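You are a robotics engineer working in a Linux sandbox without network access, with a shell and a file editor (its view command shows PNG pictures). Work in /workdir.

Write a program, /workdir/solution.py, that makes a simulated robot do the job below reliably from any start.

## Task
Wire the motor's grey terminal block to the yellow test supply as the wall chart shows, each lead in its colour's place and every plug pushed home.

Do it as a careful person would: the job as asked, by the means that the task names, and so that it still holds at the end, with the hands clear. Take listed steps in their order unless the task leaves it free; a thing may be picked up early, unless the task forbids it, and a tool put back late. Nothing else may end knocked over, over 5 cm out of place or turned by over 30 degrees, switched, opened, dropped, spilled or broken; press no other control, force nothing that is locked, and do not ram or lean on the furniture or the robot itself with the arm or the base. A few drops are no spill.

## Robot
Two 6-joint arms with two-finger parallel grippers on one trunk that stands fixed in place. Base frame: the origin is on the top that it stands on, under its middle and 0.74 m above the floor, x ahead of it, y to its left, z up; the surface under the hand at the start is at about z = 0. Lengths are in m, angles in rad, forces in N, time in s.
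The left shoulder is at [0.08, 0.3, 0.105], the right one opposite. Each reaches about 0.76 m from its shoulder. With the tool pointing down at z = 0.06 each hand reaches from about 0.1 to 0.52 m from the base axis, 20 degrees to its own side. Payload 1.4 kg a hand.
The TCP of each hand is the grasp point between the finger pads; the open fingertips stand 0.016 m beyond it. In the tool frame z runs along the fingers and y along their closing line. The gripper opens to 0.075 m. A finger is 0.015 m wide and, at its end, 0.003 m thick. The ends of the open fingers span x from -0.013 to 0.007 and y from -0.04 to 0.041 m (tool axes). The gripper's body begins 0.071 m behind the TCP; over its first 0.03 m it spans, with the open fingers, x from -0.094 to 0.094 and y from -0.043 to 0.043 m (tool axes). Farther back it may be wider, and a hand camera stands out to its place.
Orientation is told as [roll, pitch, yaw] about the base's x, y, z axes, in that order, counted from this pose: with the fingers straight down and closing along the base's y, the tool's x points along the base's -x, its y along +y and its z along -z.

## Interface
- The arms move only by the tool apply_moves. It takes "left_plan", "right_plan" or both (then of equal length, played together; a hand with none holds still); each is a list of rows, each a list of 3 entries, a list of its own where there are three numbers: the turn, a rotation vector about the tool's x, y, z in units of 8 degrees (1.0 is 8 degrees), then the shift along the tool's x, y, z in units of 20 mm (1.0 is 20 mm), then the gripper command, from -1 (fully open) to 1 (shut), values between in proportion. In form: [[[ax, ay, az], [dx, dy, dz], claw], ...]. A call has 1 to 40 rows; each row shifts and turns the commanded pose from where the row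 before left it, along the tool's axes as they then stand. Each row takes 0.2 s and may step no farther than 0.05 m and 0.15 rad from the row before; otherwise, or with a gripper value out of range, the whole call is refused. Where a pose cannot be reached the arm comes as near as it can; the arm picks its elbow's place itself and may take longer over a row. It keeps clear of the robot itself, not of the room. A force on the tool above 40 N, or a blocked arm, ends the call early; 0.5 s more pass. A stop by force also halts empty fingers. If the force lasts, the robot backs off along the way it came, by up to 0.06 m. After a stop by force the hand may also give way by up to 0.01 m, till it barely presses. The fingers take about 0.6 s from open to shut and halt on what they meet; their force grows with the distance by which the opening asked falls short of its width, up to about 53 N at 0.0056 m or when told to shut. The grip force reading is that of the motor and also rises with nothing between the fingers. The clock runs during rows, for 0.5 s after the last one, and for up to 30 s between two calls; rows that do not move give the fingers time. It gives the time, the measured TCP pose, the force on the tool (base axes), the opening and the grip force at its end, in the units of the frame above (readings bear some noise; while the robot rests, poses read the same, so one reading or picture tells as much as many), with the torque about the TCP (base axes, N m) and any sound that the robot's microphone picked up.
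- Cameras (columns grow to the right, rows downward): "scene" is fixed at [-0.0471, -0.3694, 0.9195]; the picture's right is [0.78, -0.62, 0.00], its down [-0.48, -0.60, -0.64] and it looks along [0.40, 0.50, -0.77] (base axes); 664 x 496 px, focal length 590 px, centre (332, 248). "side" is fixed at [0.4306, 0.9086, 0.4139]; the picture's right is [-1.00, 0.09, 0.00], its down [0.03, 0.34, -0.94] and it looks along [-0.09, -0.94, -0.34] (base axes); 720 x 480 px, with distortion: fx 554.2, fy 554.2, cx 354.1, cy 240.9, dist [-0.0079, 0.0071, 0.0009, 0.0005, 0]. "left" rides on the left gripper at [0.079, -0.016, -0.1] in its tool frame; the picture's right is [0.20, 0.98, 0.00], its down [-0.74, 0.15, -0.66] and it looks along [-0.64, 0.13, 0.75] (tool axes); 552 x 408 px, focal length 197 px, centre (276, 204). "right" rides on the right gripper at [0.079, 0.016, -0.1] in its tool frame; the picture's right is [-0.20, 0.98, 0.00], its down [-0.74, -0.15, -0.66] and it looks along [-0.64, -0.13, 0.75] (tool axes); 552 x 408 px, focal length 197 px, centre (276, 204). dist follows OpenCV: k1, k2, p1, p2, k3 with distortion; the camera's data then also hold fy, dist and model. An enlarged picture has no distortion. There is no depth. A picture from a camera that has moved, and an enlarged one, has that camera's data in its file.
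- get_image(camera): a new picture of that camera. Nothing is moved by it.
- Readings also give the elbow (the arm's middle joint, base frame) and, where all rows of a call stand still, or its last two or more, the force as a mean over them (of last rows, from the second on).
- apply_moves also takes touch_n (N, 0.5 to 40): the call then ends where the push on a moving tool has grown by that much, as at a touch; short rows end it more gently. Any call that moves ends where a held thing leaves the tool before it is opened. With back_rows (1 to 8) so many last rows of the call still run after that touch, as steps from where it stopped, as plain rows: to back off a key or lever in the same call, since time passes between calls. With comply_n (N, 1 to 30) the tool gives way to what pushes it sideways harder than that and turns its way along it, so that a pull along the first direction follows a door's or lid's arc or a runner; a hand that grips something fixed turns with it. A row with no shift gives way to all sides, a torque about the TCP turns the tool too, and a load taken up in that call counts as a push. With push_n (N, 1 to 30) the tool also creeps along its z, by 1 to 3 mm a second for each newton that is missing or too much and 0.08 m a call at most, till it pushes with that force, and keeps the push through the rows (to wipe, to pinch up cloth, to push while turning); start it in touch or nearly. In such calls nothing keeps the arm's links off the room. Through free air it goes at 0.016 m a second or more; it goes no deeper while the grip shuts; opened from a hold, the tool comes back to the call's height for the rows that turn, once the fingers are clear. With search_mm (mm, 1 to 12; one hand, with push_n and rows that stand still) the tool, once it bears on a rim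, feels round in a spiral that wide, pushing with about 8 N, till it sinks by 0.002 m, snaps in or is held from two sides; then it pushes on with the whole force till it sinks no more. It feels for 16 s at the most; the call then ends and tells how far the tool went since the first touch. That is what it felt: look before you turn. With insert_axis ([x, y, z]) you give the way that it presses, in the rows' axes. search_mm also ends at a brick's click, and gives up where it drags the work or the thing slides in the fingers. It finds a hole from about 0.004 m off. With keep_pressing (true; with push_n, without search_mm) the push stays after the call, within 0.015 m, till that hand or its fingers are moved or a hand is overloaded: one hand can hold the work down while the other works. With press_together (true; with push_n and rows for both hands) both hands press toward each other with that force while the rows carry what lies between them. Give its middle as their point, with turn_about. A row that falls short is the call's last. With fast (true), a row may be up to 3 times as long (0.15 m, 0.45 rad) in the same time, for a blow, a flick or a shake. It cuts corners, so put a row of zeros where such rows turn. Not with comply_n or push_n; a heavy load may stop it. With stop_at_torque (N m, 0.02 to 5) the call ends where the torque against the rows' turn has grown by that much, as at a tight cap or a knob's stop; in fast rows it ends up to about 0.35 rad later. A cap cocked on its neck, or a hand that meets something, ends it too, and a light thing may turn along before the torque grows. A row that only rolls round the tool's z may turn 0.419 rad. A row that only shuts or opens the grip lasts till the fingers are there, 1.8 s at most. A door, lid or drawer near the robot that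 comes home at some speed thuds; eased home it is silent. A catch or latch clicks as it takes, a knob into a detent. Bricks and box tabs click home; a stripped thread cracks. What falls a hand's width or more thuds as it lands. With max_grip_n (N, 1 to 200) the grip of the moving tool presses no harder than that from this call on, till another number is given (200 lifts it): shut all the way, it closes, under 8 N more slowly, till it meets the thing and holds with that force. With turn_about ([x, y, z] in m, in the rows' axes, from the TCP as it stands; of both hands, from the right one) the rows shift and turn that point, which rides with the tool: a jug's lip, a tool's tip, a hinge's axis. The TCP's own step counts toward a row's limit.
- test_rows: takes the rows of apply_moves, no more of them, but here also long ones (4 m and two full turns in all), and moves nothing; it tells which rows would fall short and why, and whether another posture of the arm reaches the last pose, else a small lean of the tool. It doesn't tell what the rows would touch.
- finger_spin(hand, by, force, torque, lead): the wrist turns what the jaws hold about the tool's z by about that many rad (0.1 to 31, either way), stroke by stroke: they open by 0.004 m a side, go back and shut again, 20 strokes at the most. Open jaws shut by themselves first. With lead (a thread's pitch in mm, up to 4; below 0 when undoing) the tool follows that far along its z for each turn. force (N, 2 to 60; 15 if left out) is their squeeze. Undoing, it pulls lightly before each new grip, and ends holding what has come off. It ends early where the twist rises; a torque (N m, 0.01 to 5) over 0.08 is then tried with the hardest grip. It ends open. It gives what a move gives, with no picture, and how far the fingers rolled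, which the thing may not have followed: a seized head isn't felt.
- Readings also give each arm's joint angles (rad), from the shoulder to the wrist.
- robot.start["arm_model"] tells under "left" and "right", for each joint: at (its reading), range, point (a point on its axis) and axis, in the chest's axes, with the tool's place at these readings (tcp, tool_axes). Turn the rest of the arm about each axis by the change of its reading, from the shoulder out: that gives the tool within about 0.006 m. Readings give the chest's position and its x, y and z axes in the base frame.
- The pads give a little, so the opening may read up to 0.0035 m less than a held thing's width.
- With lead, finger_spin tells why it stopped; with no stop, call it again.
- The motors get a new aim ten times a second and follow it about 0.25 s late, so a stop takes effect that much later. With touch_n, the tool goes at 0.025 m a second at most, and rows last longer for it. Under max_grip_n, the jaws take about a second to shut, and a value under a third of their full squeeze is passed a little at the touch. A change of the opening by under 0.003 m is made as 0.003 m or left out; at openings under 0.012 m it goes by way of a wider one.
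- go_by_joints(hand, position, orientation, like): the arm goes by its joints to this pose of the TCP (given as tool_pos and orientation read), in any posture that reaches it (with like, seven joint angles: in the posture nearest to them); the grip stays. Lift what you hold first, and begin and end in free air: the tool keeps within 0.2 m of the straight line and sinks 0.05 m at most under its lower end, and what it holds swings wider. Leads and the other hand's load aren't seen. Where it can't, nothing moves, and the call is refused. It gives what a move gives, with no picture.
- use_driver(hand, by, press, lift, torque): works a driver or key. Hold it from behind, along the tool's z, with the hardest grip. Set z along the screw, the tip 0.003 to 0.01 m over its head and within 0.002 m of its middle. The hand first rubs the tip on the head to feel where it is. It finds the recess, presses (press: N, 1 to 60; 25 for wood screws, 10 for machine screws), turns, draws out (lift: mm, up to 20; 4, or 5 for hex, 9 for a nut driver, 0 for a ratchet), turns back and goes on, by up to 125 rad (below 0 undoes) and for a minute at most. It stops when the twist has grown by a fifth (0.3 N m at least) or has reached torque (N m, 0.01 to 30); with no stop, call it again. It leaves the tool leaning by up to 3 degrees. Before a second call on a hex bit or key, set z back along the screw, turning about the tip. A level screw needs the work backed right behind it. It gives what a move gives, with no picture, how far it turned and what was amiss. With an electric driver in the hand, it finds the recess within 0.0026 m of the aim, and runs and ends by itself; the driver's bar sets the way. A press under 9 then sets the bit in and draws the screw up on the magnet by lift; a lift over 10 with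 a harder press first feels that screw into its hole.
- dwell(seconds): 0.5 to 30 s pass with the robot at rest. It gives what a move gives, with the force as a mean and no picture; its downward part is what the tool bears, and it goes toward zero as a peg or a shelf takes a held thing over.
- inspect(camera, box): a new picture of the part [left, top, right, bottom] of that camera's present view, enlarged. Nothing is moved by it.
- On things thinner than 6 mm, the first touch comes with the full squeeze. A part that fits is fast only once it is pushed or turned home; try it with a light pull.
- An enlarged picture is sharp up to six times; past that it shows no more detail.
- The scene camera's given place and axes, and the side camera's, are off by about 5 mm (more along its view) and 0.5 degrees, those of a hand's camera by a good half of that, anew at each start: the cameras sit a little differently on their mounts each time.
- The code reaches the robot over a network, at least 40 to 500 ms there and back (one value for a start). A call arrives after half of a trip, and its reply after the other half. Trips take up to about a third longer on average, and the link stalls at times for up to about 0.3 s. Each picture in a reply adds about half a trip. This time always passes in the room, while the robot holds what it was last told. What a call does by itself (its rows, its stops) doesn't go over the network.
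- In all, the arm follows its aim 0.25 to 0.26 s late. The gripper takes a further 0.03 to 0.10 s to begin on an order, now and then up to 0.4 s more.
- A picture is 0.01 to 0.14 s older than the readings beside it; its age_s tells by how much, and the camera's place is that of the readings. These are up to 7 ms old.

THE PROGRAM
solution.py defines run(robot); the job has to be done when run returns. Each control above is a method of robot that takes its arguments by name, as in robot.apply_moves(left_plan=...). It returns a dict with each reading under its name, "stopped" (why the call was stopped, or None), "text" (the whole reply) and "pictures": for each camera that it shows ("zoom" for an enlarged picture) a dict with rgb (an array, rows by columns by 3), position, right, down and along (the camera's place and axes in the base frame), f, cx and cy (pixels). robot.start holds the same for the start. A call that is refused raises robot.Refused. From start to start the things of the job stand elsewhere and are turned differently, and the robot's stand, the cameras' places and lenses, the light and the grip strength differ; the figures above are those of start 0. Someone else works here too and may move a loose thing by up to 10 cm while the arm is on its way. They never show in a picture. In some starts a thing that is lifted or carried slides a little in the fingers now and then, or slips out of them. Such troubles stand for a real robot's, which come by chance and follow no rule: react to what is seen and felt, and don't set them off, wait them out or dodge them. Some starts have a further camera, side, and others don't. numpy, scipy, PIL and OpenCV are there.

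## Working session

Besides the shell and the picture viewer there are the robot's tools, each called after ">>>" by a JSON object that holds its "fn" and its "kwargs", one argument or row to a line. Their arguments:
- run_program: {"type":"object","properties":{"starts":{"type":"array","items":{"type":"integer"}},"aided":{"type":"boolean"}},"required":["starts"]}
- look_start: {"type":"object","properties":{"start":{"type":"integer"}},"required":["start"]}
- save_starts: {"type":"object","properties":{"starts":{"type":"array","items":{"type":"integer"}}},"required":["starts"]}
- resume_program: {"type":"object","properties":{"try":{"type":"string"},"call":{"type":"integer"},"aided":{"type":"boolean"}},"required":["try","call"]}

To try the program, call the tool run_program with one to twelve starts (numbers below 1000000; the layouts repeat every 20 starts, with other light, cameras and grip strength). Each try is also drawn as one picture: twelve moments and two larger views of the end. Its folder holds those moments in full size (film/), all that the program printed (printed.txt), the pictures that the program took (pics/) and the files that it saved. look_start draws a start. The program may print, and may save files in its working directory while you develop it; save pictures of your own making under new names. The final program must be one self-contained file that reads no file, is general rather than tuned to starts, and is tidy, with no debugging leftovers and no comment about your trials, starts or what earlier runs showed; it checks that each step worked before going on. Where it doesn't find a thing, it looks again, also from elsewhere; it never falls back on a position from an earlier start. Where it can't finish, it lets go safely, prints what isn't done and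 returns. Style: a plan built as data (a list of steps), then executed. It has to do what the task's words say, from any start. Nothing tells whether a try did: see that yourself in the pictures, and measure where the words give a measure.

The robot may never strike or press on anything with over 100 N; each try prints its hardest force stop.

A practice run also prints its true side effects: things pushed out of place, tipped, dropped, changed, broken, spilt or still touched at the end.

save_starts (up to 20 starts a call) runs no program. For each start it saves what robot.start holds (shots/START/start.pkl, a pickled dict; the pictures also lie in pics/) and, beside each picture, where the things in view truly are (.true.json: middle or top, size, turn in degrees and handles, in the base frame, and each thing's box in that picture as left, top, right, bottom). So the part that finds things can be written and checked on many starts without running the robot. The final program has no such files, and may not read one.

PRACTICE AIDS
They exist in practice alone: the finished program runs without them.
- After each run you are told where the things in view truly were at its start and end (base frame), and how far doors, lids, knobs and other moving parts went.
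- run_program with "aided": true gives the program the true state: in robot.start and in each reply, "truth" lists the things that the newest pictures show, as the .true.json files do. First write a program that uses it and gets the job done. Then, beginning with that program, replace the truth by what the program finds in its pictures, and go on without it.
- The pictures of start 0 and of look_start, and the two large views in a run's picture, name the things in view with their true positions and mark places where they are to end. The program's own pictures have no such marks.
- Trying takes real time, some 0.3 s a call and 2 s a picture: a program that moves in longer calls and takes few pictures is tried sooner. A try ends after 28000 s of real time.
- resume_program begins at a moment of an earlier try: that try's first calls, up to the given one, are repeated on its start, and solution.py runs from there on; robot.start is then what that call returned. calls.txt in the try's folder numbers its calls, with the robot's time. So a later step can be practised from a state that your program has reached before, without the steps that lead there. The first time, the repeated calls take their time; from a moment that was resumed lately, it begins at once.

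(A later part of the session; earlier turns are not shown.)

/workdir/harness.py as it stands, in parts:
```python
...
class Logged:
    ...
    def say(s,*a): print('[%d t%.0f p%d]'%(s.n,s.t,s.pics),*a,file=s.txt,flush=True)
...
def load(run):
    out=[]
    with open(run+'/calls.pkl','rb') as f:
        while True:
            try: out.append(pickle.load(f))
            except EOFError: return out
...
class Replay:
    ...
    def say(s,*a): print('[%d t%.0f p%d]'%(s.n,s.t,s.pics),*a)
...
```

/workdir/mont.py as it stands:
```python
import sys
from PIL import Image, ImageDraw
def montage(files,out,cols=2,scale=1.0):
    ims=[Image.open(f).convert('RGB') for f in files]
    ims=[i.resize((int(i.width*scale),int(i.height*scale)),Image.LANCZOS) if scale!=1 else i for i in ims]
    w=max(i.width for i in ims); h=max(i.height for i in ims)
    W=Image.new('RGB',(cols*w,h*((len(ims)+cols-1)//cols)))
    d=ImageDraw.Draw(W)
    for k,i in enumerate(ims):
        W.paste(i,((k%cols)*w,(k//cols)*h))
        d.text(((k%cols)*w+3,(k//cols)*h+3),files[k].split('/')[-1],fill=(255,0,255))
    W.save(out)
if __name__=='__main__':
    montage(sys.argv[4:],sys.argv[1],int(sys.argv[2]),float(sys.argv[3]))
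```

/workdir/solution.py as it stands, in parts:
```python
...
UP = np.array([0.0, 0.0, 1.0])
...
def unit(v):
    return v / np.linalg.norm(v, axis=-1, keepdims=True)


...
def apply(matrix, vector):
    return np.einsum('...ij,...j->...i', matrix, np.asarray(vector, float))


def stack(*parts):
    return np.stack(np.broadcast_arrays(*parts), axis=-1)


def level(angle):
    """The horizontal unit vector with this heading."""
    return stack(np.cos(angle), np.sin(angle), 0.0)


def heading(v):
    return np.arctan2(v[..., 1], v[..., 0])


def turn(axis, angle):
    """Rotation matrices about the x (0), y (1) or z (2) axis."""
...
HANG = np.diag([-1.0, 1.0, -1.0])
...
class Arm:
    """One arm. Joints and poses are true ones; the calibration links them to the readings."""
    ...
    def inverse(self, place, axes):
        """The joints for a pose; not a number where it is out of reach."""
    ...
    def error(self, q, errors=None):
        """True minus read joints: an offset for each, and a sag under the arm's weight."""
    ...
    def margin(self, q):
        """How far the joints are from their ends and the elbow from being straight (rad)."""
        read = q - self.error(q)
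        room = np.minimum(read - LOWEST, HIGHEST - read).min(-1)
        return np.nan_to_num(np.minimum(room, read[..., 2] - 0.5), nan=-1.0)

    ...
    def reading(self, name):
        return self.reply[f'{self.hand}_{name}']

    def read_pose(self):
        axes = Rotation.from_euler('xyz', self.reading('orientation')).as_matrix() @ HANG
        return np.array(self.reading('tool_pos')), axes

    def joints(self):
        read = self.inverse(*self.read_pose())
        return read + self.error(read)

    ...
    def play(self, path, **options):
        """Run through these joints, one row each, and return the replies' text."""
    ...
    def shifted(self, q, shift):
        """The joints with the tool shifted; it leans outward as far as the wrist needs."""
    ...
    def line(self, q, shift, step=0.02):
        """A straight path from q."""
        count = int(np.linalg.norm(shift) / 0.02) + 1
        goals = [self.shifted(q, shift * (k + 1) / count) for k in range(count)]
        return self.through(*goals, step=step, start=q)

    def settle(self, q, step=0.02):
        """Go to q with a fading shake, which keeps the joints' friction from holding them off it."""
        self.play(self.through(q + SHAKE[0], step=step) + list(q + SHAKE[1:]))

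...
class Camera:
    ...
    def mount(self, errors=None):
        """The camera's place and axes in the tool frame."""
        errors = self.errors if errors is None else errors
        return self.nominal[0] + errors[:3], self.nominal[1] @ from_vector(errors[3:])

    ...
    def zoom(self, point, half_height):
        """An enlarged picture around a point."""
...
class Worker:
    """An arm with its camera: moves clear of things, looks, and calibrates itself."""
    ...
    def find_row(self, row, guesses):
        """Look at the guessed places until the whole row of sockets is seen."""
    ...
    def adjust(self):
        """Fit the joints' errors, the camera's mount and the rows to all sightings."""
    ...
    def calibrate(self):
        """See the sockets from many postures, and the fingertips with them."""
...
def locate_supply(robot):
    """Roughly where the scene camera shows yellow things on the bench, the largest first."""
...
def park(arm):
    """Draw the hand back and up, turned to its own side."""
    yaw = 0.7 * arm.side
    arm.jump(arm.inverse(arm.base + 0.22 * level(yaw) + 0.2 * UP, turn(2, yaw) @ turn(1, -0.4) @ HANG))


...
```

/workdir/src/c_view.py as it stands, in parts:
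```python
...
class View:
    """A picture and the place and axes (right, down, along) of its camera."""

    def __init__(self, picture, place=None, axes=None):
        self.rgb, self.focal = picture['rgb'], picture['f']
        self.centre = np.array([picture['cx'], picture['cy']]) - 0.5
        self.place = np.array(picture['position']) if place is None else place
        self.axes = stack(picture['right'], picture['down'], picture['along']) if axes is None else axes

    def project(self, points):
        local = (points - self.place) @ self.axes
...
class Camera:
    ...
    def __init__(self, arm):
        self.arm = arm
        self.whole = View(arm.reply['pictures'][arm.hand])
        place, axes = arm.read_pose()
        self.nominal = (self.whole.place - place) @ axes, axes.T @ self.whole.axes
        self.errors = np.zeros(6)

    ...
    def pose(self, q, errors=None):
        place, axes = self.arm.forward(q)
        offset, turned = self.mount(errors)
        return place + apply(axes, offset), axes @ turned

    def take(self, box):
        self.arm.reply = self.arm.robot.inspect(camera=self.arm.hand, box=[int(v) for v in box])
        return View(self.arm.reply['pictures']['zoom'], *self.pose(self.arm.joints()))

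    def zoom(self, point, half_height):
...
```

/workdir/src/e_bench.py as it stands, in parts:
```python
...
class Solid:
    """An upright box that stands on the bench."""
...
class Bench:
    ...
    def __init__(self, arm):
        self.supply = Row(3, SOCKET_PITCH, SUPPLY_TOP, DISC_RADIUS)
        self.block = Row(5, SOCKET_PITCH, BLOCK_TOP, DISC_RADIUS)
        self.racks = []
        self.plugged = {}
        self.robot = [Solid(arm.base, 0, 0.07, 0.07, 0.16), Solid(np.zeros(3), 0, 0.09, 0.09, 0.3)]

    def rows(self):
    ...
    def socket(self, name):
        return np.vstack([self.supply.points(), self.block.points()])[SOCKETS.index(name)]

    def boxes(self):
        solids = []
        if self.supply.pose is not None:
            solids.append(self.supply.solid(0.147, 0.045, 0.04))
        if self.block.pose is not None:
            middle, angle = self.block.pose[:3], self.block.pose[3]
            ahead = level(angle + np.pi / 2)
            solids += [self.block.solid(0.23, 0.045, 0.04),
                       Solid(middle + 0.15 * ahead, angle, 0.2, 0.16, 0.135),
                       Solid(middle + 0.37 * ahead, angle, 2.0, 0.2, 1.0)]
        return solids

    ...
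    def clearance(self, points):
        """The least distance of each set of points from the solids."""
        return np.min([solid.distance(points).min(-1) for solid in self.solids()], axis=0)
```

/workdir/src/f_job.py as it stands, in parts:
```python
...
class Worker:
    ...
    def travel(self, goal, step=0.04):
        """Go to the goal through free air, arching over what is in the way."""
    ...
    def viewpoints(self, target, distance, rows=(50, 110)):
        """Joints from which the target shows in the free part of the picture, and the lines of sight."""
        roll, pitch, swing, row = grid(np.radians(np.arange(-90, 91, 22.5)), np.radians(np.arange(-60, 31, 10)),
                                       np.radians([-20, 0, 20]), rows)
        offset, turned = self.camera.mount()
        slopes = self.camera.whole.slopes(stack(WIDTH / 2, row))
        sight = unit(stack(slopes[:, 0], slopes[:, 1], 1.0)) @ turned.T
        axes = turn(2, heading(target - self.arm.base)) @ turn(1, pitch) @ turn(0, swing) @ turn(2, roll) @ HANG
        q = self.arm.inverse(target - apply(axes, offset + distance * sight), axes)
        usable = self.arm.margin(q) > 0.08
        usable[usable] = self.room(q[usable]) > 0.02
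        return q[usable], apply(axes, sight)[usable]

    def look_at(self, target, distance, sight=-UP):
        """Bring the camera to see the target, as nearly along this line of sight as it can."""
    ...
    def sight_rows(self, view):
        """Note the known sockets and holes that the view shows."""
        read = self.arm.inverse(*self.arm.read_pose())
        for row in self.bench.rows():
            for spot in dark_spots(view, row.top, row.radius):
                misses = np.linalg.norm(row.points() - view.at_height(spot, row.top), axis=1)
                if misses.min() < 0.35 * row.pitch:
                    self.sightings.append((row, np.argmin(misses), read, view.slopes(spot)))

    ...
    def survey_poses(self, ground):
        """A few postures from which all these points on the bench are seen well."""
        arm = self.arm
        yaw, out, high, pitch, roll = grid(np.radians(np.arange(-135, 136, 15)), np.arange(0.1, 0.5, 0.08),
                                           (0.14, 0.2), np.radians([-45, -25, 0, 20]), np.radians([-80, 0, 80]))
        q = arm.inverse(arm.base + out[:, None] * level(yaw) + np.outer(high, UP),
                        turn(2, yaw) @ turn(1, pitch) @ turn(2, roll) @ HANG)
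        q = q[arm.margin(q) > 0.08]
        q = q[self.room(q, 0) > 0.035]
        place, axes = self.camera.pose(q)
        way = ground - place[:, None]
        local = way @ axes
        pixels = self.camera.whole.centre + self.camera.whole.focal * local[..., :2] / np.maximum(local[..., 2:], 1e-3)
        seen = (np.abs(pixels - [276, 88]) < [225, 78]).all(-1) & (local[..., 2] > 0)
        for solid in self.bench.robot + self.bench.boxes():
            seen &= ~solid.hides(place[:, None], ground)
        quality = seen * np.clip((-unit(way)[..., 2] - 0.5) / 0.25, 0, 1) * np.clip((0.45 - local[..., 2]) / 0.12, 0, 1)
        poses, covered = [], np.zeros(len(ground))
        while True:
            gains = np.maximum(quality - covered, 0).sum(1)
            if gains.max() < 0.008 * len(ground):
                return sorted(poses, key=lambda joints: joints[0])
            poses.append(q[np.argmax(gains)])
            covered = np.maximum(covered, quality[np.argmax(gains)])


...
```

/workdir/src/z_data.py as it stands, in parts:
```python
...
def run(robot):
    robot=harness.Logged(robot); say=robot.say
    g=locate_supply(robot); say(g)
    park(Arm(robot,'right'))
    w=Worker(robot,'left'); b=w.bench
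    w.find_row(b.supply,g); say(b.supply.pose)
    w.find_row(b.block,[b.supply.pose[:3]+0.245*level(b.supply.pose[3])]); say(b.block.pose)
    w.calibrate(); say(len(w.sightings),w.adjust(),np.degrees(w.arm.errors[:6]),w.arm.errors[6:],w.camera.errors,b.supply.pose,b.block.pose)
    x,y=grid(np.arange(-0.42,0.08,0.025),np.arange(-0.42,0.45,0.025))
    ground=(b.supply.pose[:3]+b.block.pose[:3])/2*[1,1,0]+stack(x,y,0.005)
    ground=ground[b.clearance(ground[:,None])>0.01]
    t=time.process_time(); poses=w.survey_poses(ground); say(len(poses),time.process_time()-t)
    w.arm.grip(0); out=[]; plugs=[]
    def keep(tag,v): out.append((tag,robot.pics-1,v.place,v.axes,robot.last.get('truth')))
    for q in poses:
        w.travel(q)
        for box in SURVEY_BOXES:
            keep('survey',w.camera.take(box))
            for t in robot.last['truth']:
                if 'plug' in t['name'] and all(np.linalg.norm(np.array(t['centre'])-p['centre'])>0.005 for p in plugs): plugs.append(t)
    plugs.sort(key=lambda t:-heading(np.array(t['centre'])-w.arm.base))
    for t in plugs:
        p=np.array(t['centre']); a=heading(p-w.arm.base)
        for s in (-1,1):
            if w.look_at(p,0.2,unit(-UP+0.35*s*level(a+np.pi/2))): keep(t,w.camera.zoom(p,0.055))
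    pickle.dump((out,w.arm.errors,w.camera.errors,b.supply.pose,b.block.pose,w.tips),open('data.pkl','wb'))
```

>>> {"fn": "run_program", "kwargs": {
  "starts": [20,21,22,23],
  "aided": true
}}

```text
start 20: the program crashed; ended at 5 s after 4 calls; force stops 0; side effects: none; picture: runs/013_start20/film.png
truly, at the start (base frame, m): black lead middle [0.14, 0.167, 0.002]; black plug middle [0.145, 0.347, 0.006], turned 152.0 degrees; black plug middle [0.154, -0.049, 0.006], turned 72.0 degrees; green lead middle [0.156, 0.215, 0.011]; green plug middle [0.22, 0.353, 0.006], turned 112.0 degrees; green plug middle [0.106, 0.017, 0.007], turned 41.0 degrees; brown lead middle [0.244, 0.049, 0.006]; brown plug middle [0.189, 0.211, 0.007], turned -120.0 degrees; brown plug middle [0.185, -0.084, 0.007], turned 36.0 degrees; blue lead middle [0.246, 0.197, 0.005]; blue plug middle [0.298, 0.318, 0.007], turned 35.0 degrees; blue plug middle [0.084, 0.096, 0.007], turned 65.0 degrees; inlet filter middle [0.365, -0.3, 0.014], turned -90.0 degrees; valve diaphragm middle [0.3, -0.325, 0.007], turned 90.0 degrees; valve plunger middle [0.287, -0.26, 0.019], turned 90.0 degrees; valve plunger middle [0.245, -0.26, 0.019], turned 90.0 degrees
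truly, at the end (base frame, m): black lead middle [0.14, 0.167, 0.002]; black plug middle [0.145, 0.347, 0.006], turned 152.0 degrees; black plug middle [0.154, -0.049, 0.006], turned 72.0 degrees; green lead middle [0.156, 0.215, 0.011]; green plug middle [0.22, 0.353, 0.006], turned 112.0 degrees; green plug middle [0.106, 0.017, 0.007], turned 41.0 degrees; brown lead middle [0.244, 0.049, 0.006]; brown plug middle [0.189, 0.211, 0.007], turned -120.0 degrees; brown plug middle [0.185, -0.084, 0.007], turned 36.0 degrees; blue lead middle [0.246, 0.197, 0.005]; blue plug middle [0.298, 0.318, 0.007], turned 35.0 degrees; blue plug middle [0.084, 0.096, 0.007], turned 65.0 degrees; valve diaphragm middle [0.24, -0.325, 0.007], turned 90.0 degrees; valve diaphragm middle [0.18, -0.325, 0.007], turned 90.0 degrees; valve diaphragm middle [0.3, -0.325, 0.007], turned 90.0 degrees; valve plunger middle [0.245, -0.26, 0.019], turned 90.0 degrees
Traceback (most recent call last):
  File "solution.py", line 646, in run
    w.find_row(b.supply,g); say(b.supply.pose)
    ~~~~~~~~~~^^^^^^^^^^^^
  File "solution.py", line 521, in find_row
    view = self.camera.take((96, 0, 456, 266))
  File "solution.py", line 330, in take
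    return View(self.arm.reply['pictures']['zoom'], *self.pose(self.arm.joints()))
                                                               ~~~~~~~~~~~~~~~^^
  File "solution.py", line 180, in joints
    read = self.inverse(*self.read_pose())
                         ~~~~~~~~~~~~~~^^
  File "solution.py", line 176, in read_pose
    axes = Rotation.from_euler('xyz', self.reading('orientation')).as_matrix() @ HANG
                                      ~~~~~~~~~~~~^^^^^^^^^^^^^^^
  File "solution.py", line 173, in reading
    return self.reply[f'{self.hand}_{name}']
           ~~~~~~~~~~^^^^^^^^^^^^^^^^^^^^^^^
KeyError: 'left_orientation'

start 21: the program crashed; ended at 6 s after 4 calls; force stops 0; side effects: none; picture: runs/013_start21/film.png
truly, at the start (base frame, m): black lead middle [0.232, 0.179, 0.006]; black plug middle [0.174, 0.316, 0.007], turned -43.0 degrees; black plug middle [0.173, 0.21, 0.007], turned -87.0 degrees; green lead middle [0.261, 0.178, 0.008]; green plug middle [0.233, 0.381, 0.007], turned -46.0 degrees; green plug middle [0.237, -0.008, 0.006], turned -13.0 degrees; brown lead middle [0.123, -0.04, 0.005]; brown plug middle [0.056, 0.163, 0.006], turned -88.0 degrees; brown plug middle [0.195, -0.179, 0.008], turned -81.0 degrees; blue lead middle [0.273, -0.057, 0.008]; blue plug middle [0.152, -0.03, 0.006], turned 135.0 degrees; blue plug middle [0.401, -0.195, 0.007], turned 179.0 degrees; inlet filter middle [0.415, -0.25, 0.014], turned -90.0 degrees; valve diaphragm middle [0.35, -0.275, 0.007], turned 90.0 degrees; valve plunger middle [0.337, -0.21, 0.019], turned 90.0 degrees; valve diaphragm middle [0.29, -0.275, 0.007], turned 90.0 degrees
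truly, at the end (base frame, m): black lead middle [0.232, 0.179, 0.006]; black plug middle [0.174, 0.316, 0.007], turned -43.0 degrees; black plug middle [0.173, 0.21, 0.007], turned -87.0 degrees; green lead middle [0.261, 0.178, 0.008]; green plug middle [0.233, 0.381, 0.007], turned -46.0 degrees; green plug middle [0.237, -0.008, 0.006], turned -13.0 degrees; brown lead middle [0.123, -0.04, 0.005]; brown plug middle [0.056, 0.163, 0.006], turned -88.0 degrees; blue lead middle [0.273, -0.057, 0.008]; blue plug middle [0.152, -0.03, 0.006], turned 135.0 degrees; blue plug middle [0.401, -0.195, 0.007], turned 179.0 degrees; valve diaphragm middle [0.23, -0.275, 0.007], turned 90.0 degrees; valve diaphragm middle [0.29, -0.275, 0.007], turned 90.0 degrees; valve diaphragm middle [0.35, -0.275, 0.007], turned 90.0 degrees; valve plunger middle [0.337, -0.21, 0.019], turned 90.0 degrees; inlet filter middle [0.415, -0.25, 0.014], turned -90.0 degrees
Traceback (most recent call last):
  File "solution.py", line 646, in run
    w.find_row(b.supply,g); say(b.supply.pose)
    ~~~~~~~~~~^^^^^^^^^^^^
  File "solution.py", line 521, in find_row
    view = self.camera.take((96, 0, 456, 266))
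  File "solution.py", line 330, in take
    return View(self.arm.reply['pictures']['zoom'], *self.pose(self.arm.joints()))
                                                               ~~~~~~~~~~~~~~~^^
  File "solution.py", line 180, in joints
    read = self.inverse(*self.read_pose())
                         ~~~~~~~~~~~~~~^^
  File "solution.py", line 176, in read_pose
    axes = Rotation.from_euler('xyz', self.reading('orientation')).as_matrix() @ HANG
                                      ~~~~~~~~~~~~^^^^^^^^^^^^^^^
  File "solution.py", line 173, in reading
    return self.reply[f'{self.hand}_{name}']
           ~~~~~~~~~~^^^^^^^^^^^^^^^^^^^^^^^
KeyError: 'left_orientation'

start 22: the program crashed; ended at 8 s after 4 calls; force stops 0; side effects: none; picture: runs/013_start22/film.png
truly, at the start (base frame, m): black lead middle [0.234, 0.564, 0.013]; black plug middle [0.345, 0.678, 0.005], turned -35.0 degrees; black plug middle [0.121, 0.501, 0.006], turned 162.0 degrees; green lead middle [0.182, 0.269, 0.004]; green plug middle [0.173, 0.446, 0.007], turned -115.0 degrees; green plug middle [0.33, 0.179, 0.007], turned 131.0 degrees; brown lead middle [0.261, 0.475, 0.009]; brown plug middle [0.265, 0.684, 0.007], turned -95.0 degrees; brown plug middle [0.262, 0.294, 0.01], turned -88.0 degrees; blue lead middle [0.182, 0.321, 0.003]; blue plug middle [0.173, 0.533, 0.005], turned -6.0 degrees; blue plug middle [0.163, 0.133, 0.006], turned -43.0 degrees; valve plunger middle [0.337, 0.09, 0.019], turned 90.0 degrees; valve leaflet middle [0.594, -0.135, 0.133], turned -90.0 degrees; inlet filter middle [0.415, 0.05, 0.014], turned -90.0 degrees; valve diaphragm middle [0.35, 0.025, 0.007], turned 90.0 degrees
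truly, at the end (base frame, m): black lead middle [0.234, 0.564, 0.013]; black plug middle [0.345, 0.678, 0.005], turned -35.0 degrees; black plug middle [0.121, 0.501, 0.006], turned 162.0 degrees; green lead middle [0.182, 0.269, 0.004]; green plug middle [0.173, 0.446, 0.007], turned -115.0 degrees; green plug middle [0.33, 0.179, 0.007], turned 131.0 degrees; brown lead middle [0.261, 0.475, 0.009]; brown plug middle [0.265, 0.684, 0.007], turned -95.0 degrees; brown plug middle [0.262, 0.294, 0.01], turned -88.0 degrees; blue lead middle [0.182, 0.321, 0.003]; blue plug middle [0.173, 0.533, 0.005], turned -6.0 degrees; valve leaflet middle [0.594, -0.135, 0.133], turned -90.0 degrees
Traceback (most recent call last):
  File "solution.py", line 646, in run
    w.find_row(b.supply,g); say(b.supply.pose)
    ~~~~~~~~~~^^^^^^^^^^^^
  File "solution.py", line 521, in find_row
    view = self.camera.take((96, 0, 456, 266))
  File "solution.py", line 330, in take
    return View(self.arm.reply['pictures']['zoom'], *self.pose(self.arm.joints()))
                                                               ~~~~~~~~~~~~~~~^^
  File "solution.py", line 180, in joints
    read = self.inverse(*self.read_pose())
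                         ~~~~~~~~~~~~~~^^
  File "solution.py", line 176, in read_pose
    axes = Rotation.from_euler('xyz', self.reading('orientation')).as_matrix() @ HANG
                                      ~~~~~~~~~~~~^^^^^^^^^^^^^^^
  File "solution.py", line 173, in reading
    return self.reply[f'{self.hand}_{name}']
           ~~~~~~~~~~^^^^^^^^^^^^^^^^^^^^^^^
KeyError: 'left_orientation'

start 23: the program crashed; ended at 6 s after 4 calls; force stops 0; side effects: none; picture: runs/013_start23/film.png
truly, at the start (base frame, m): black lead middle [0.188, 0.205, 0.006]; black plug middle [0.165, 0.301, 0.009], turned 120.0 degrees; black plug middle [0.36, 0.137, 0.007], turned 177.0 degrees; green lead middle [0.196, 0.158, 0.01]; green plug middle [0.139, 0.372, 0.007], turned -63.0 degrees; green plug middle [0.249, -0.016, 0.009], turned -77.0 degrees; brown lead middle [0.241, 0.298, 0.009]; brown plug middle [0.267, 0.494, 0.007], turned -172.0 degrees; brown plug middle [0.263, 0.101, 0.006], turned -150.0 degrees; blue lead middle [0.352, 0.306, 0.004]; blue plug middle [0.318, 0.485, 0.006], turned 23.0 degrees; blue plug middle [0.318, 0.098, 0.006], turned 47.0 degrees; valve diaphragm middle [0.35, -0.175, 0.007], turned 90.0 degrees; inlet filter middle [0.415, -0.15, 0.014], turned -90.0 degrees; valve leaflet middle [0.594, -0.335, 0.133], turned -90.0 degrees; valve diaphragm middle [0.29, -0.175, 0.007], turned 90.0 degrees
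truly, at the end (base frame, m): black lead middle [0.188, 0.205, 0.006]; black plug middle [0.165, 0.301, 0.009], turned 120.0 degrees; black plug middle [0.36, 0.137, 0.007], turned 177.0 degrees; green lead middle [0.196, 0.158, 0.01]; green plug middle [0.139, 0.372, 0.007], turned -63.0 degrees; green plug middle [0.249, -0.016, 0.009], turned -77.0 degrees; brown lead middle [0.241, 0.298, 0.009]; brown plug middle [0.267, 0.494, 0.007], turned -172.0 degrees; brown plug middle [0.263, 0.101, 0.006], turned -150.0 degrees; blue lead middle [0.352, 0.306, 0.004]; blue plug middle [0.318, 0.485, 0.006], turned 23.0 degrees; blue plug middle [0.318, 0.098, 0.006], turned 47.0 degrees; valve diaphragm middle [0.23, -0.175, 0.007], turned 90.0 degrees; valve diaphragm middle [0.29, -0.175, 0.007], turned 90.0 degrees; valve diaphragm middle [0.35, -0.175, 0.007], turned 90.0 degrees; valve plunger middle [0.253, -0.11, 0.019], turned 90.0 degrees
Traceback (most recent call last):
  File "solution.py", line 646, in run
    w.find_row(b.supply,g); say(b.supply.pose)
    ~~~~~~~~~~^^^^^^^^^^^^
  File "solution.py", line 521, in find_row
    view = self.camera.take((96, 0, 456, 266))
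  File "solution.py", line 330, in take
    return View(self.arm.reply['pictures']['zoom'], *self.pose(self.arm.joints()))
                                                               ~~~~~~~~~~~~~~~^^
  File "solution.py", line 180, in joints
    read = self.inverse(*self.read_pose())
                         ~~~~~~~~~~~~~~^^
  File "solution.py", line 176, in read_pose
    axes = Rotation.from_euler('xyz', self.reading('orientation')).as_matrix() @ HANG
                                      ~~~~~~~~~~~~^^^^^^^^^^^^^^^
  File "solution.py", line 173, in reading
    return self.reply[f'{self.hand}_{name}']
           ~~~~~~~~~~^^^^^^^^^^^^^^^^^^^^^^^
KeyError: 'left_orientation'
```

```bash
cd /workdir; ls runs | tail -4; for d in $(ls -d runs/013_*); do echo $d; cat $d/dev.txt; tail -5 $d/printed.txt; done
```

```text
013_start20
013_start21
013_start22
013_start23
runs/013_start20
[0 t0 p0] [array([0.3551, 0.1971, 0.0383])]
                                      ~~~~~~~~~~~~^^^^^^^^^^^^^^^
  File "solution.py", line 173, in reading
    return self.reply[f'{self.hand}_{name}']
           ~~~~~~~~~~^^^^^^^^^^^^^^^^^^^^^^^
KeyError: 'left_orientation'
runs/013_start21
[0 t0 p0] [array([0.4224, 0.2928, 0.0383])]
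                                      ~~~~~~~~~~~~^^^^^^^^^^^^^^^
  File "solution.py", line 173, in reading
    return self.reply[f'{self.hand}_{name}']
           ~~~~~~~~~~^^^^^^^^^^^^^^^^^^^^^^^
KeyError: 'left_orientation'
runs/013_start22
[0 t0 p0] [array([0.4072, 0.6094, 0.0383])]
                                      ~~~~~~~~~~~~^^^^^^^^^^^^^^^
  File "solution.py", line 173, in reading
    return self.reply[f'{self.hand}_{name}']
           ~~~~~~~~~~^^^^^^^^^^^^^^^^^^^^^^^
KeyError: 'left_orientation'
runs/013_start23
[0 t0 p0] [array([0.3997, 0.3531, 0.0383])]
                                      ~~~~~~~~~~~~^^^^^^^^^^^^^^^
  File "solution.py", line 173, in reading
    return self.reply[f'{self.hand}_{name}']
           ~~~~~~~~~~^^^^^^^^^^^^^^^^^^^^^^^
KeyError: 'left_orientation'
```

```bash
cd /workdir && python3 - <<'EOF'
p='src/c_view.py'; s=open(p).read()
s=s.replace("""        self.arm.reply = self.arm.robot.inspect(camera=self.arm.hand, box=[int(v) for v in box])
        return View(self.arm.reply['pictures']['zoom'], *self.pose(self.arm.joints()))
""","""        view = View(self.arm.robot.inspect(camera=self.arm.hand, box=[int(v) for v in box])['pictures']['zoom'])
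        axes = view.axes @ self.nominal[1].T
        view.read = self.arm.inverse(view.place - axes @ self.nominal[0], axes)
        view.joints = view.read + self.arm.error(view.read)
        view.place, view.axes = self.pose(view.joints)
        return view
""")
s=s.replace('''    def __init__(self, picture, place=None, axes=None):''','''    def __init__(self, picture):''')
s=s.replace('''        self.place = np.array(picture['position']) if place is None else place
        self.axes = stack(picture['right'], picture['down'], picture['along']) if axes is None else axes
''','''        self.place = np.array(picture['position'])
        self.axes = stack(picture['right'], picture['down'], picture['along'])
        self.read = self.joints = None
''')
open(p,'w').write(s)
p='src/f_job.py'; s=open(p).read()
s=s.replace("""        read = self.arm.inverse(*self.arm.read_pose())
        for row""","""        for row""").replace("np.argmin(misses), read,","np.argmin(misses), view.read,")
open(p,'w').write(s)
import pickle; print(pickle.load(open('shots/0/start.pkl','rb'))['pictures']['left']['right'])
EOF
cat src/{a_head,b_arm,c_view,e_bench,f_job,z_data}.py > solution.py; rm -rf runs/013_*
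```

```text
[-0.2067  0.9784 -0.0103]
```

>>> {"fn": "run_program", "kwargs": {
  "starts": [21],
  "aided": true
}}

```text
start 21: the program crashed; ended at 143 s after 97 calls; force stops 0; side effects: none; picture: runs/014_start21/film.png
truly, at the start (base frame, m): black lead middle [0.232, 0.179, 0.006]; black plug middle [0.174, 0.316, 0.007], turned -43.0 degrees; black plug middle [0.173, 0.21, 0.007], turned -87.0 degrees; green lead middle [0.261, 0.178, 0.008]; green plug middle [0.233, 0.381, 0.007], turned -46.0 degrees; green plug middle [0.237, -0.008, 0.006], turned -13.0 degrees; brown lead middle [0.123, -0.04, 0.005]; brown plug middle [0.056, 0.163, 0.006], turned -88.0 degrees; brown plug middle [0.195, -0.179, 0.008], turned -81.0 degrees; blue lead middle [0.273, -0.057, 0.008]; blue plug middle [0.152, -0.03, 0.006], turned 135.0 degrees; blue plug middle [0.401, -0.195, 0.007], turned 179.0 degrees; inlet filter middle [0.415, -0.25, 0.014], turned -90.0 degrees; valve diaphragm middle [0.35, -0.275, 0.007], turned 90.0 degrees; valve plunger middle [0.337, -0.21, 0.019], turned 90.0 degrees; valve diaphragm middle [0.29, -0.275, 0.007], turned 90.0 degrees
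truly, at the end (base frame, m): black lead middle [0.232, 0.179, 0.006]; black plug middle [0.174, 0.316, 0.007], turned -43.0 degrees; black plug middle [0.173, 0.21, 0.007], turned -87.0 degrees; green lead middle [0.261, 0.178, 0.008]; green plug middle [0.233, 0.381, 0.007], turned -46.0 degrees; green plug middle [0.237, -0.008, 0.006], turned -13.0 degrees; brown lead middle [0.123, -0.04, 0.005]; brown plug middle [0.056, 0.163, 0.006], turned -88.0 degrees; brown plug middle [0.195, -0.179, 0.008], turned -81.0 degrees; blue lead middle [0.273, -0.057, 0.008]; blue plug middle [0.152, -0.03, 0.006], turned 135.0 degrees; blue plug middle [0.401, -0.195, 0.007], turned 179.0 degrees; valve plunger middle [0.253, -0.21, 0.019], turned 90.0 degrees; valve diaphragm middle [0.23, -0.275, 0.007], turned 90.0 degrees; valve diaphragm middle [0.29, -0.275, 0.007], turned 90.0 degrees; valve plunger middle [0.337, -0.21, 0.019], turned 90.0 degrees
Traceback (most recent call last):
  File "solution.py", line 669, in run
    if w.look_at(p,0.2,unit(-UP+0.35*s*level(a+np.pi/2))): keep(t,w.camera.zoom(p,0.055))
       ~~~~~~~~~^^^^^^^^^^^^^^^^^^^^^^^^^^^^^^^^^^^^^^^^^
  File "solution.py", line 516, in look_at
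    self.travel(q[np.argmin(cost)])
    ~~~~~~~~~~~^^^^^^^^^^^^^^^^^^^^
  File "solution.py", line 495, in travel
    arm.play(arm.through(*best[1][3::3], step=step) + [goal])
    ~~~~~~~~^^^^^^^^^^^^^^^^^^^^^^^^^^^^^^^^^^^^^^^^^^^^^^^^^
  File "solution.py", line 218, in play
    raise Trouble(f'the arm stopped: {reason}')
<run_path>.Trouble: the arm stopped: out of reach
```

```bash
cd /workdir; ls runs | tail -2; cat runs/$(ls runs | tail -1)/dev.txt
```

```text
012_start1
014_start21
[0 t0 p0] [array([0.4224, 0.2928, 0.0383])]
[4 t6 p1] [ 0.4122  0.269   0.0547 -1.5694]
[6 t9 p2] [ 0.4094  0.0279  0.0387 -1.5744]
[30 t48 p14] 45 0.00048308638733362674 [ 0.      0.028   0.2041 -0.3573  0.0992 -0.1396] [ 0.0582 -0.0532  0.1063  0.0356] [-0.0024 -0.0014  0.0082 -0.0146 -0.0075 -0.0079] [ 0.4185  0.2757  0.0537 -1.5727] [ 0.4184  0.029   0.0389 -1.575 ]
[30 t48 p14] 14 0.5106661100000003
[96 t142 p53]   ! apply_moves ['left hand out of reach, approached as far as the arm can: row 2 (row 2: the arm would meet the other arm; short by 0.015 m and 0.087 rad)']
```

```bash
cd /workdir && F=($(ls runs/014_start21/pics/*zoom.png)); python3 mont.py v/a.png 7 0.5 ${F[@]:0:49}
```

```text
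(no output)
```

View /workdir/v/a.png

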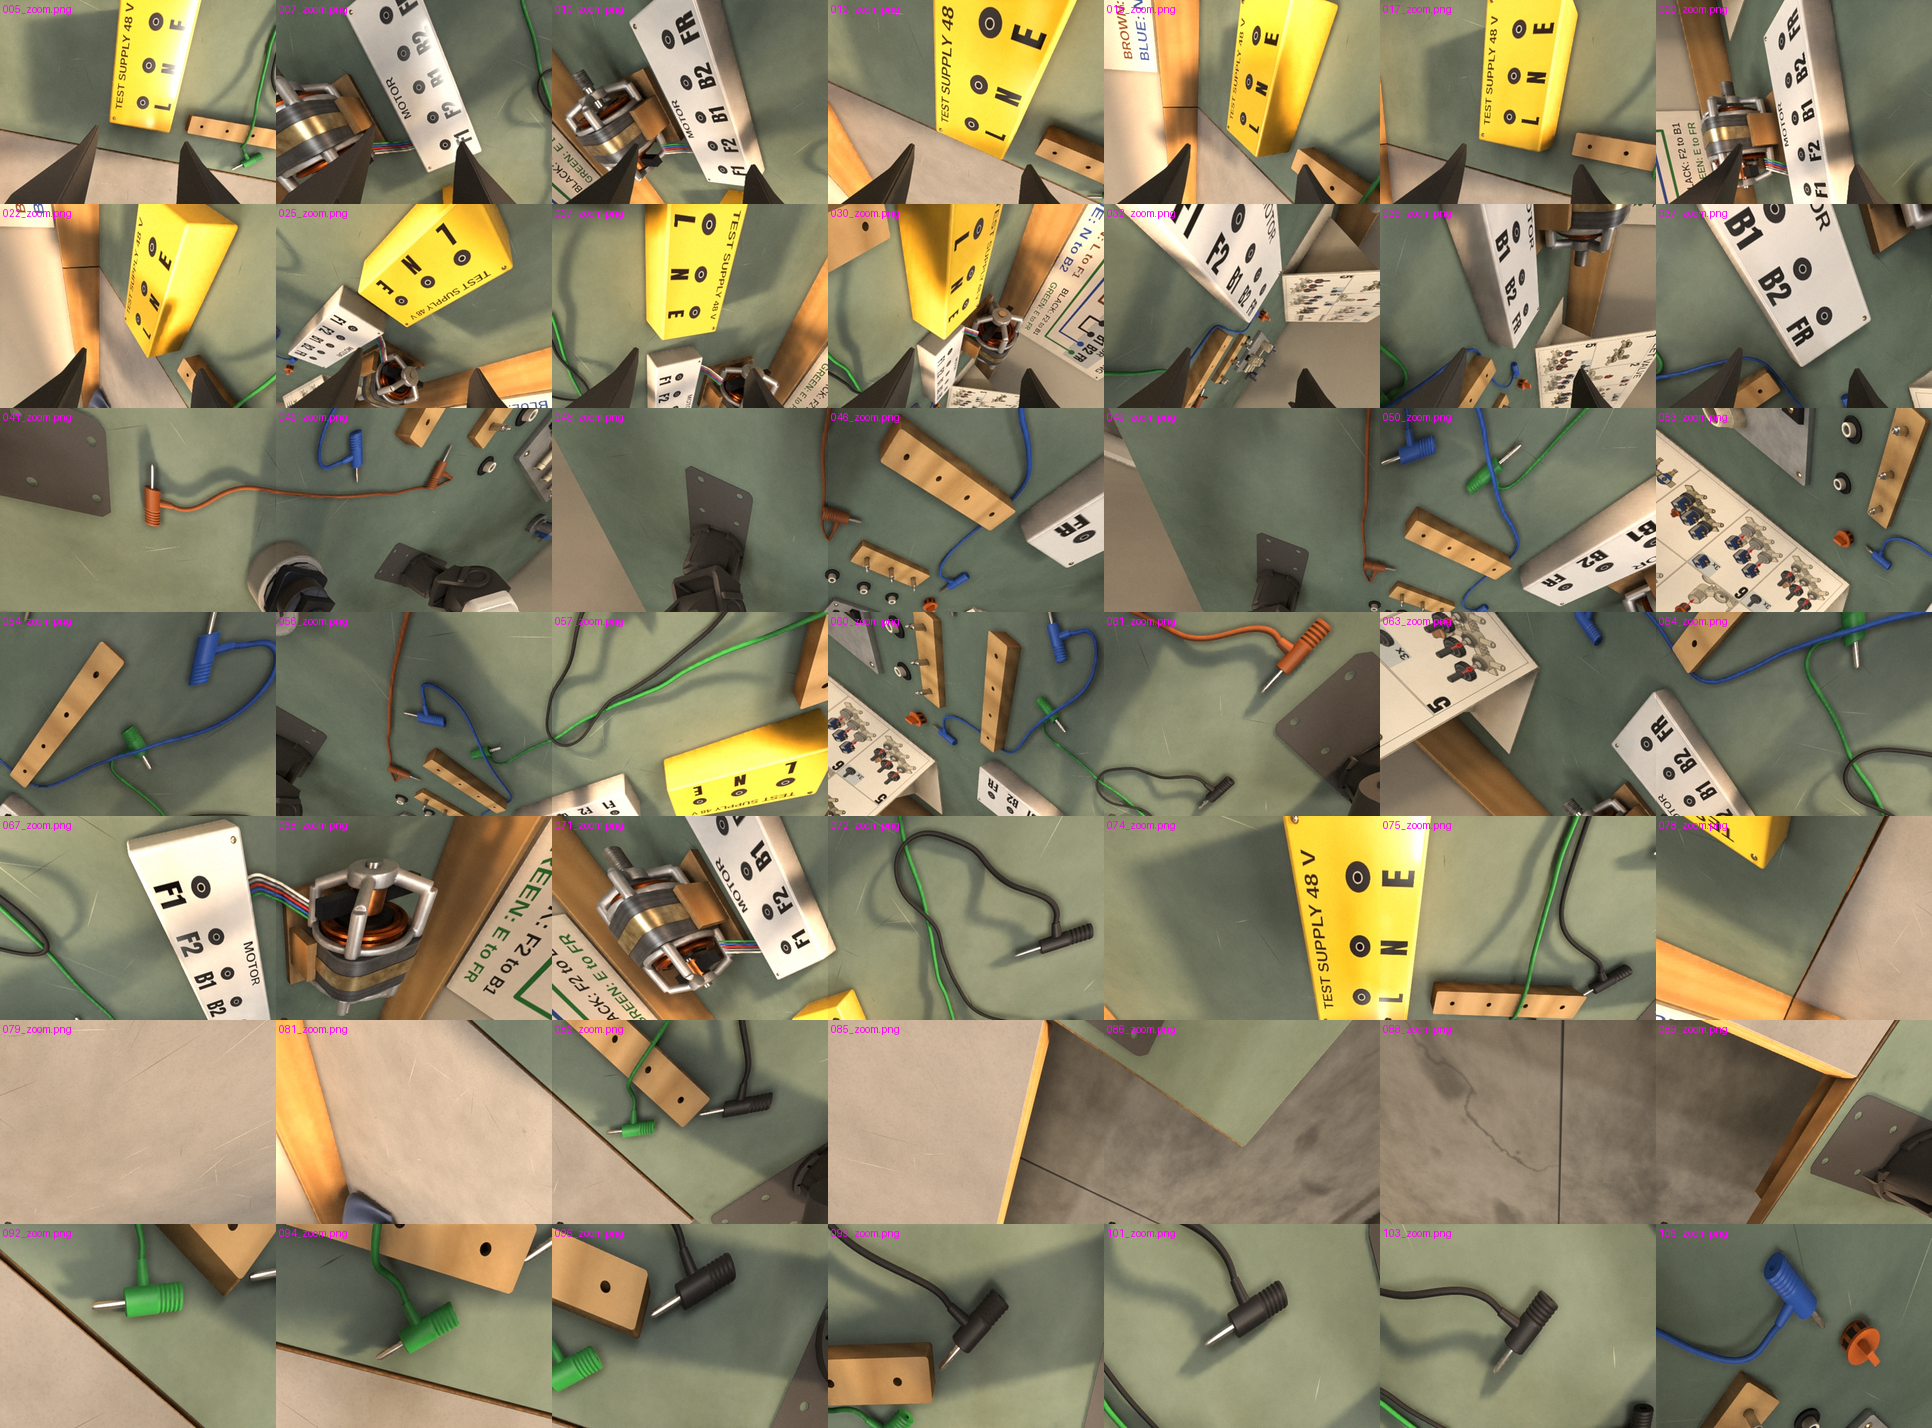

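```bash
cd /workdir && grep -o '{"name": "valve leaflet[^}]*}' shots/2/pics/000_scene.true.json; cat > t1.py <<'EOF'
import harness, solution as S, numpy as np, cv2, sys
from solution import *
robot=harness.Replay('runs/014_start21')
g=locate_supply(robot); park(Arm(robot,'right'))
w=Worker(robot,'left'); b=w.bench
w.find_row(b.supply,g); w.find_row(b.block,[b.supply.pose[:3]+0.245*level(b.supply.pose[3])])
old=S.fingertips
def ft(views):
    t=old(views); grey=np.percentile([view.rgb.mean(2) for view in views], 85, axis=0)
    im=cv2.resize(cv2.cvtColor(grey.astype(np.uint8),cv2.COLOR_GRAY2BGR),None,fx=2,fy=2)
    for s in t:
        p=(s*views[0].focal+views[0].centre+.5)*2; cv2.circle(im,tuple(int(v) for v in p),3,(0,0,255),1)
    cv2.imwrite('v/a.png',im[400:]); print(t); print('no tips',w.adjust(),np.degrees(w.arm.errors[:6]),w.arm.errors[6:],w.camera.errors,b.supply.pose,b.block.pose)
    off,tu=w.camera.mount(); r=np.c_[t,[1,1]]@tu.T
    print('tips at y=+-39', off+r*((np.array([-.039,.039])-off[1])/r[:,1])[:,None], w.camera.nominal)
    return t
S.fingertips=ft
w.calibrate()
EOF
python3 t1.py
```

```text
{"name": "valve leaflet", "centre": [0.594, -0.135, 0.133], "size": [0.42, 0.193, 0.265], "yaw": -90.0, "tilt": 0, "foot_top_z": [0.0, 0.265], "box": [274, 108, 385, 236]}
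[[-0.2757 -0.2055]
 [ 0.3224 -0.1015]]
no tips 0.00036536425177342505 [-0.      0.0114  0.1757 -0.2831  0.1873  0.2026] [ 0.0861 -0.0256  0.0557 -0.0054] [-0.0059 -0.0004  0.0026 -0.0011 -0.0085 -0.0062] [ 0.4154  0.2765  0.0541 -1.5694] [ 0.4156  0.0316  0.0389 -1.572 ]
tips at y=+-39 [[ 0.0022 -0.039   0.0144]
 [ 0.0059  0.039   0.0096]] (array([ 0.0779, -0.0163, -0.1004]), array([[ 0.2035, -0.7377, -0.6438],
       [ 0.9791,  0.1526,  0.1346],
       [-0.0011, -0.6576,  0.7532]]))
```

View /workdir/v/a.png

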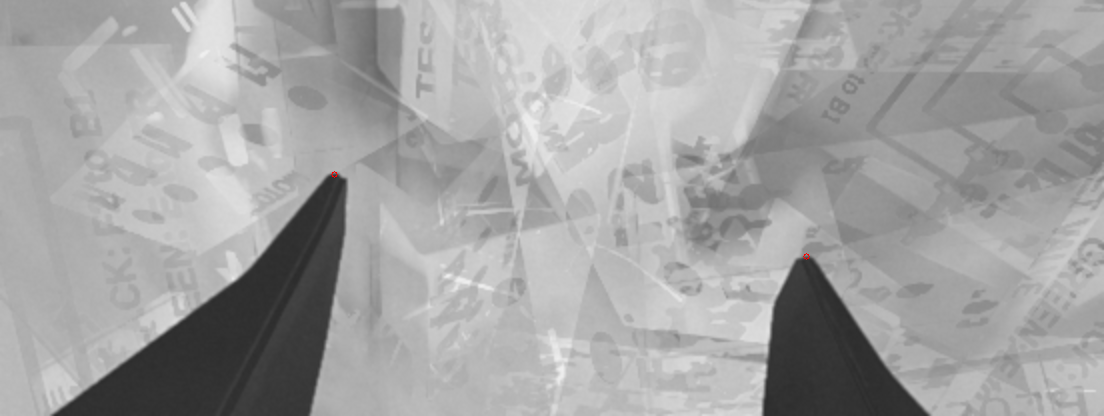

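```bash
cd /workdir && python3 - <<'EOF'
p='src/e_bench.py'; s=open(p).read()
s=s.replace("""        self.robot = [Solid(arm.base, 0, 0.07, 0.07, 0.16), Solid(np.zeros(3), 0, 0.09, 0.09, 0.3)]
""","""        self.robot = [Solid(arm.base, 0, 0.07, 0.07, 0.16), Solid(np.zeros(3), 0, 0.09, 0.09, 0.3),
                      Solid(arm.base * [1, -1, 1], 0, 0.2, 0.2, 0.45)]
""")
s=s.replace("""                       Solid(middle + 0.37 * ahead, angle, 2.0, 0.2, 1.0)]""","""                       Solid(middle + 0.37 * ahead, angle, 2.0, 0.2, 1.0),
                       Solid(middle + 0.17 * ahead + 0.54 * level(angle), angle, 0.6, 0.2, 0.3)]""")
s=s.replace("""    def boxes(self):
""","""    def boxes(self):
        \"\"\"The supply, the block, the motor, the wall and the rear of the neighbouring workplace.\"\"\"
""")
open(p,'w').write(s)
p='src/f_job.py'; s=open(p).read()
s=s.replace("""        usable = self.arm.margin(q) > 0.08
""","""        sights = apply(axes, sight)
        usable = (self.arm.margin(q) > 0.08) & (sights[:, 2] < -0.65)
""").replace("return q[usable], apply(axes, sight)[usable]","return q[usable], sights[usable]")
s=s.replace("0.008 * len(ground)","0.015 * len(ground)")
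open(p,'w').write(s)
p='src/z_data.py'; s=open(p).read()
s=s.replace("np.arange(-0.42,0.08,0.025),np.arange(-0.42,0.45,0.025)","np.arange(-0.38,0.06,0.025),np.arange(-0.38,0.36,0.025)")
s=s.replace("""            if w.look_at(p,0.2,unit(-UP+0.35*s*level(a+np.pi/2))): keep(t,w.camera.zoom(p,0.055))
""","""            try:
                if w.look_at(p,0.2,unit(-UP+0.35*s*level(a+np.pi/2))): keep(t,w.camera.zoom(p,0.055))
            except Trouble: pass
    touches=[]; A=w.arm
    for p,roll in ((b.socket('N')+[-0.03,0.02,0],0),(b.socket('F2')+[-0.03,0.02,0],0.8),(np.r_[b.socket('F1')[:2],0]+[-0.12,0,0],-0.8),(np.array([0.2,0.13,0]),0)):
        if p[2]==0 and (b.clearance(p[None])<0.04 or any(np.linalg.norm(p-t['centre'])<0.05 for t in plugs) or abs(p[1]-b.supply.pose[1]+0.36)<0.06): continue
        R=turn(2,heading(p-A.base))@turn(2,roll)@HANG
        q=A.inverse(p+UP*0.026,R)
        if A.margin(q)<0.03: continue
        try:
            w.travel(A.shifted(q,UP*0.07)); A.settle(q); A.play(A.line(q,-UP*0.02,step=0.004)+[A.shifted(q,-UP*0.02)])
            touches.append((p,A.inverse(*A.read_pose()))); say('touch',p,A.pose()[0][2]-p[2],A.reading('ft_force'))
            A.play(A.line(A.aim,UP*0.09))
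        except Trouble as e: say(e)
    S_=[(0 if r is b.supply else 1,k,rd,sl) for r,k,rd,sl in w.sightings]
    pickle.dump((S_,touches,w.camera.nominal),open('cal.pkl','wb'))
""")
open(p,'w').write(s)
EOF
cat src/{a_head,b_arm,c_view,e_bench,f_job,z_data}.py > solution.py
```

```text
(no output)
```

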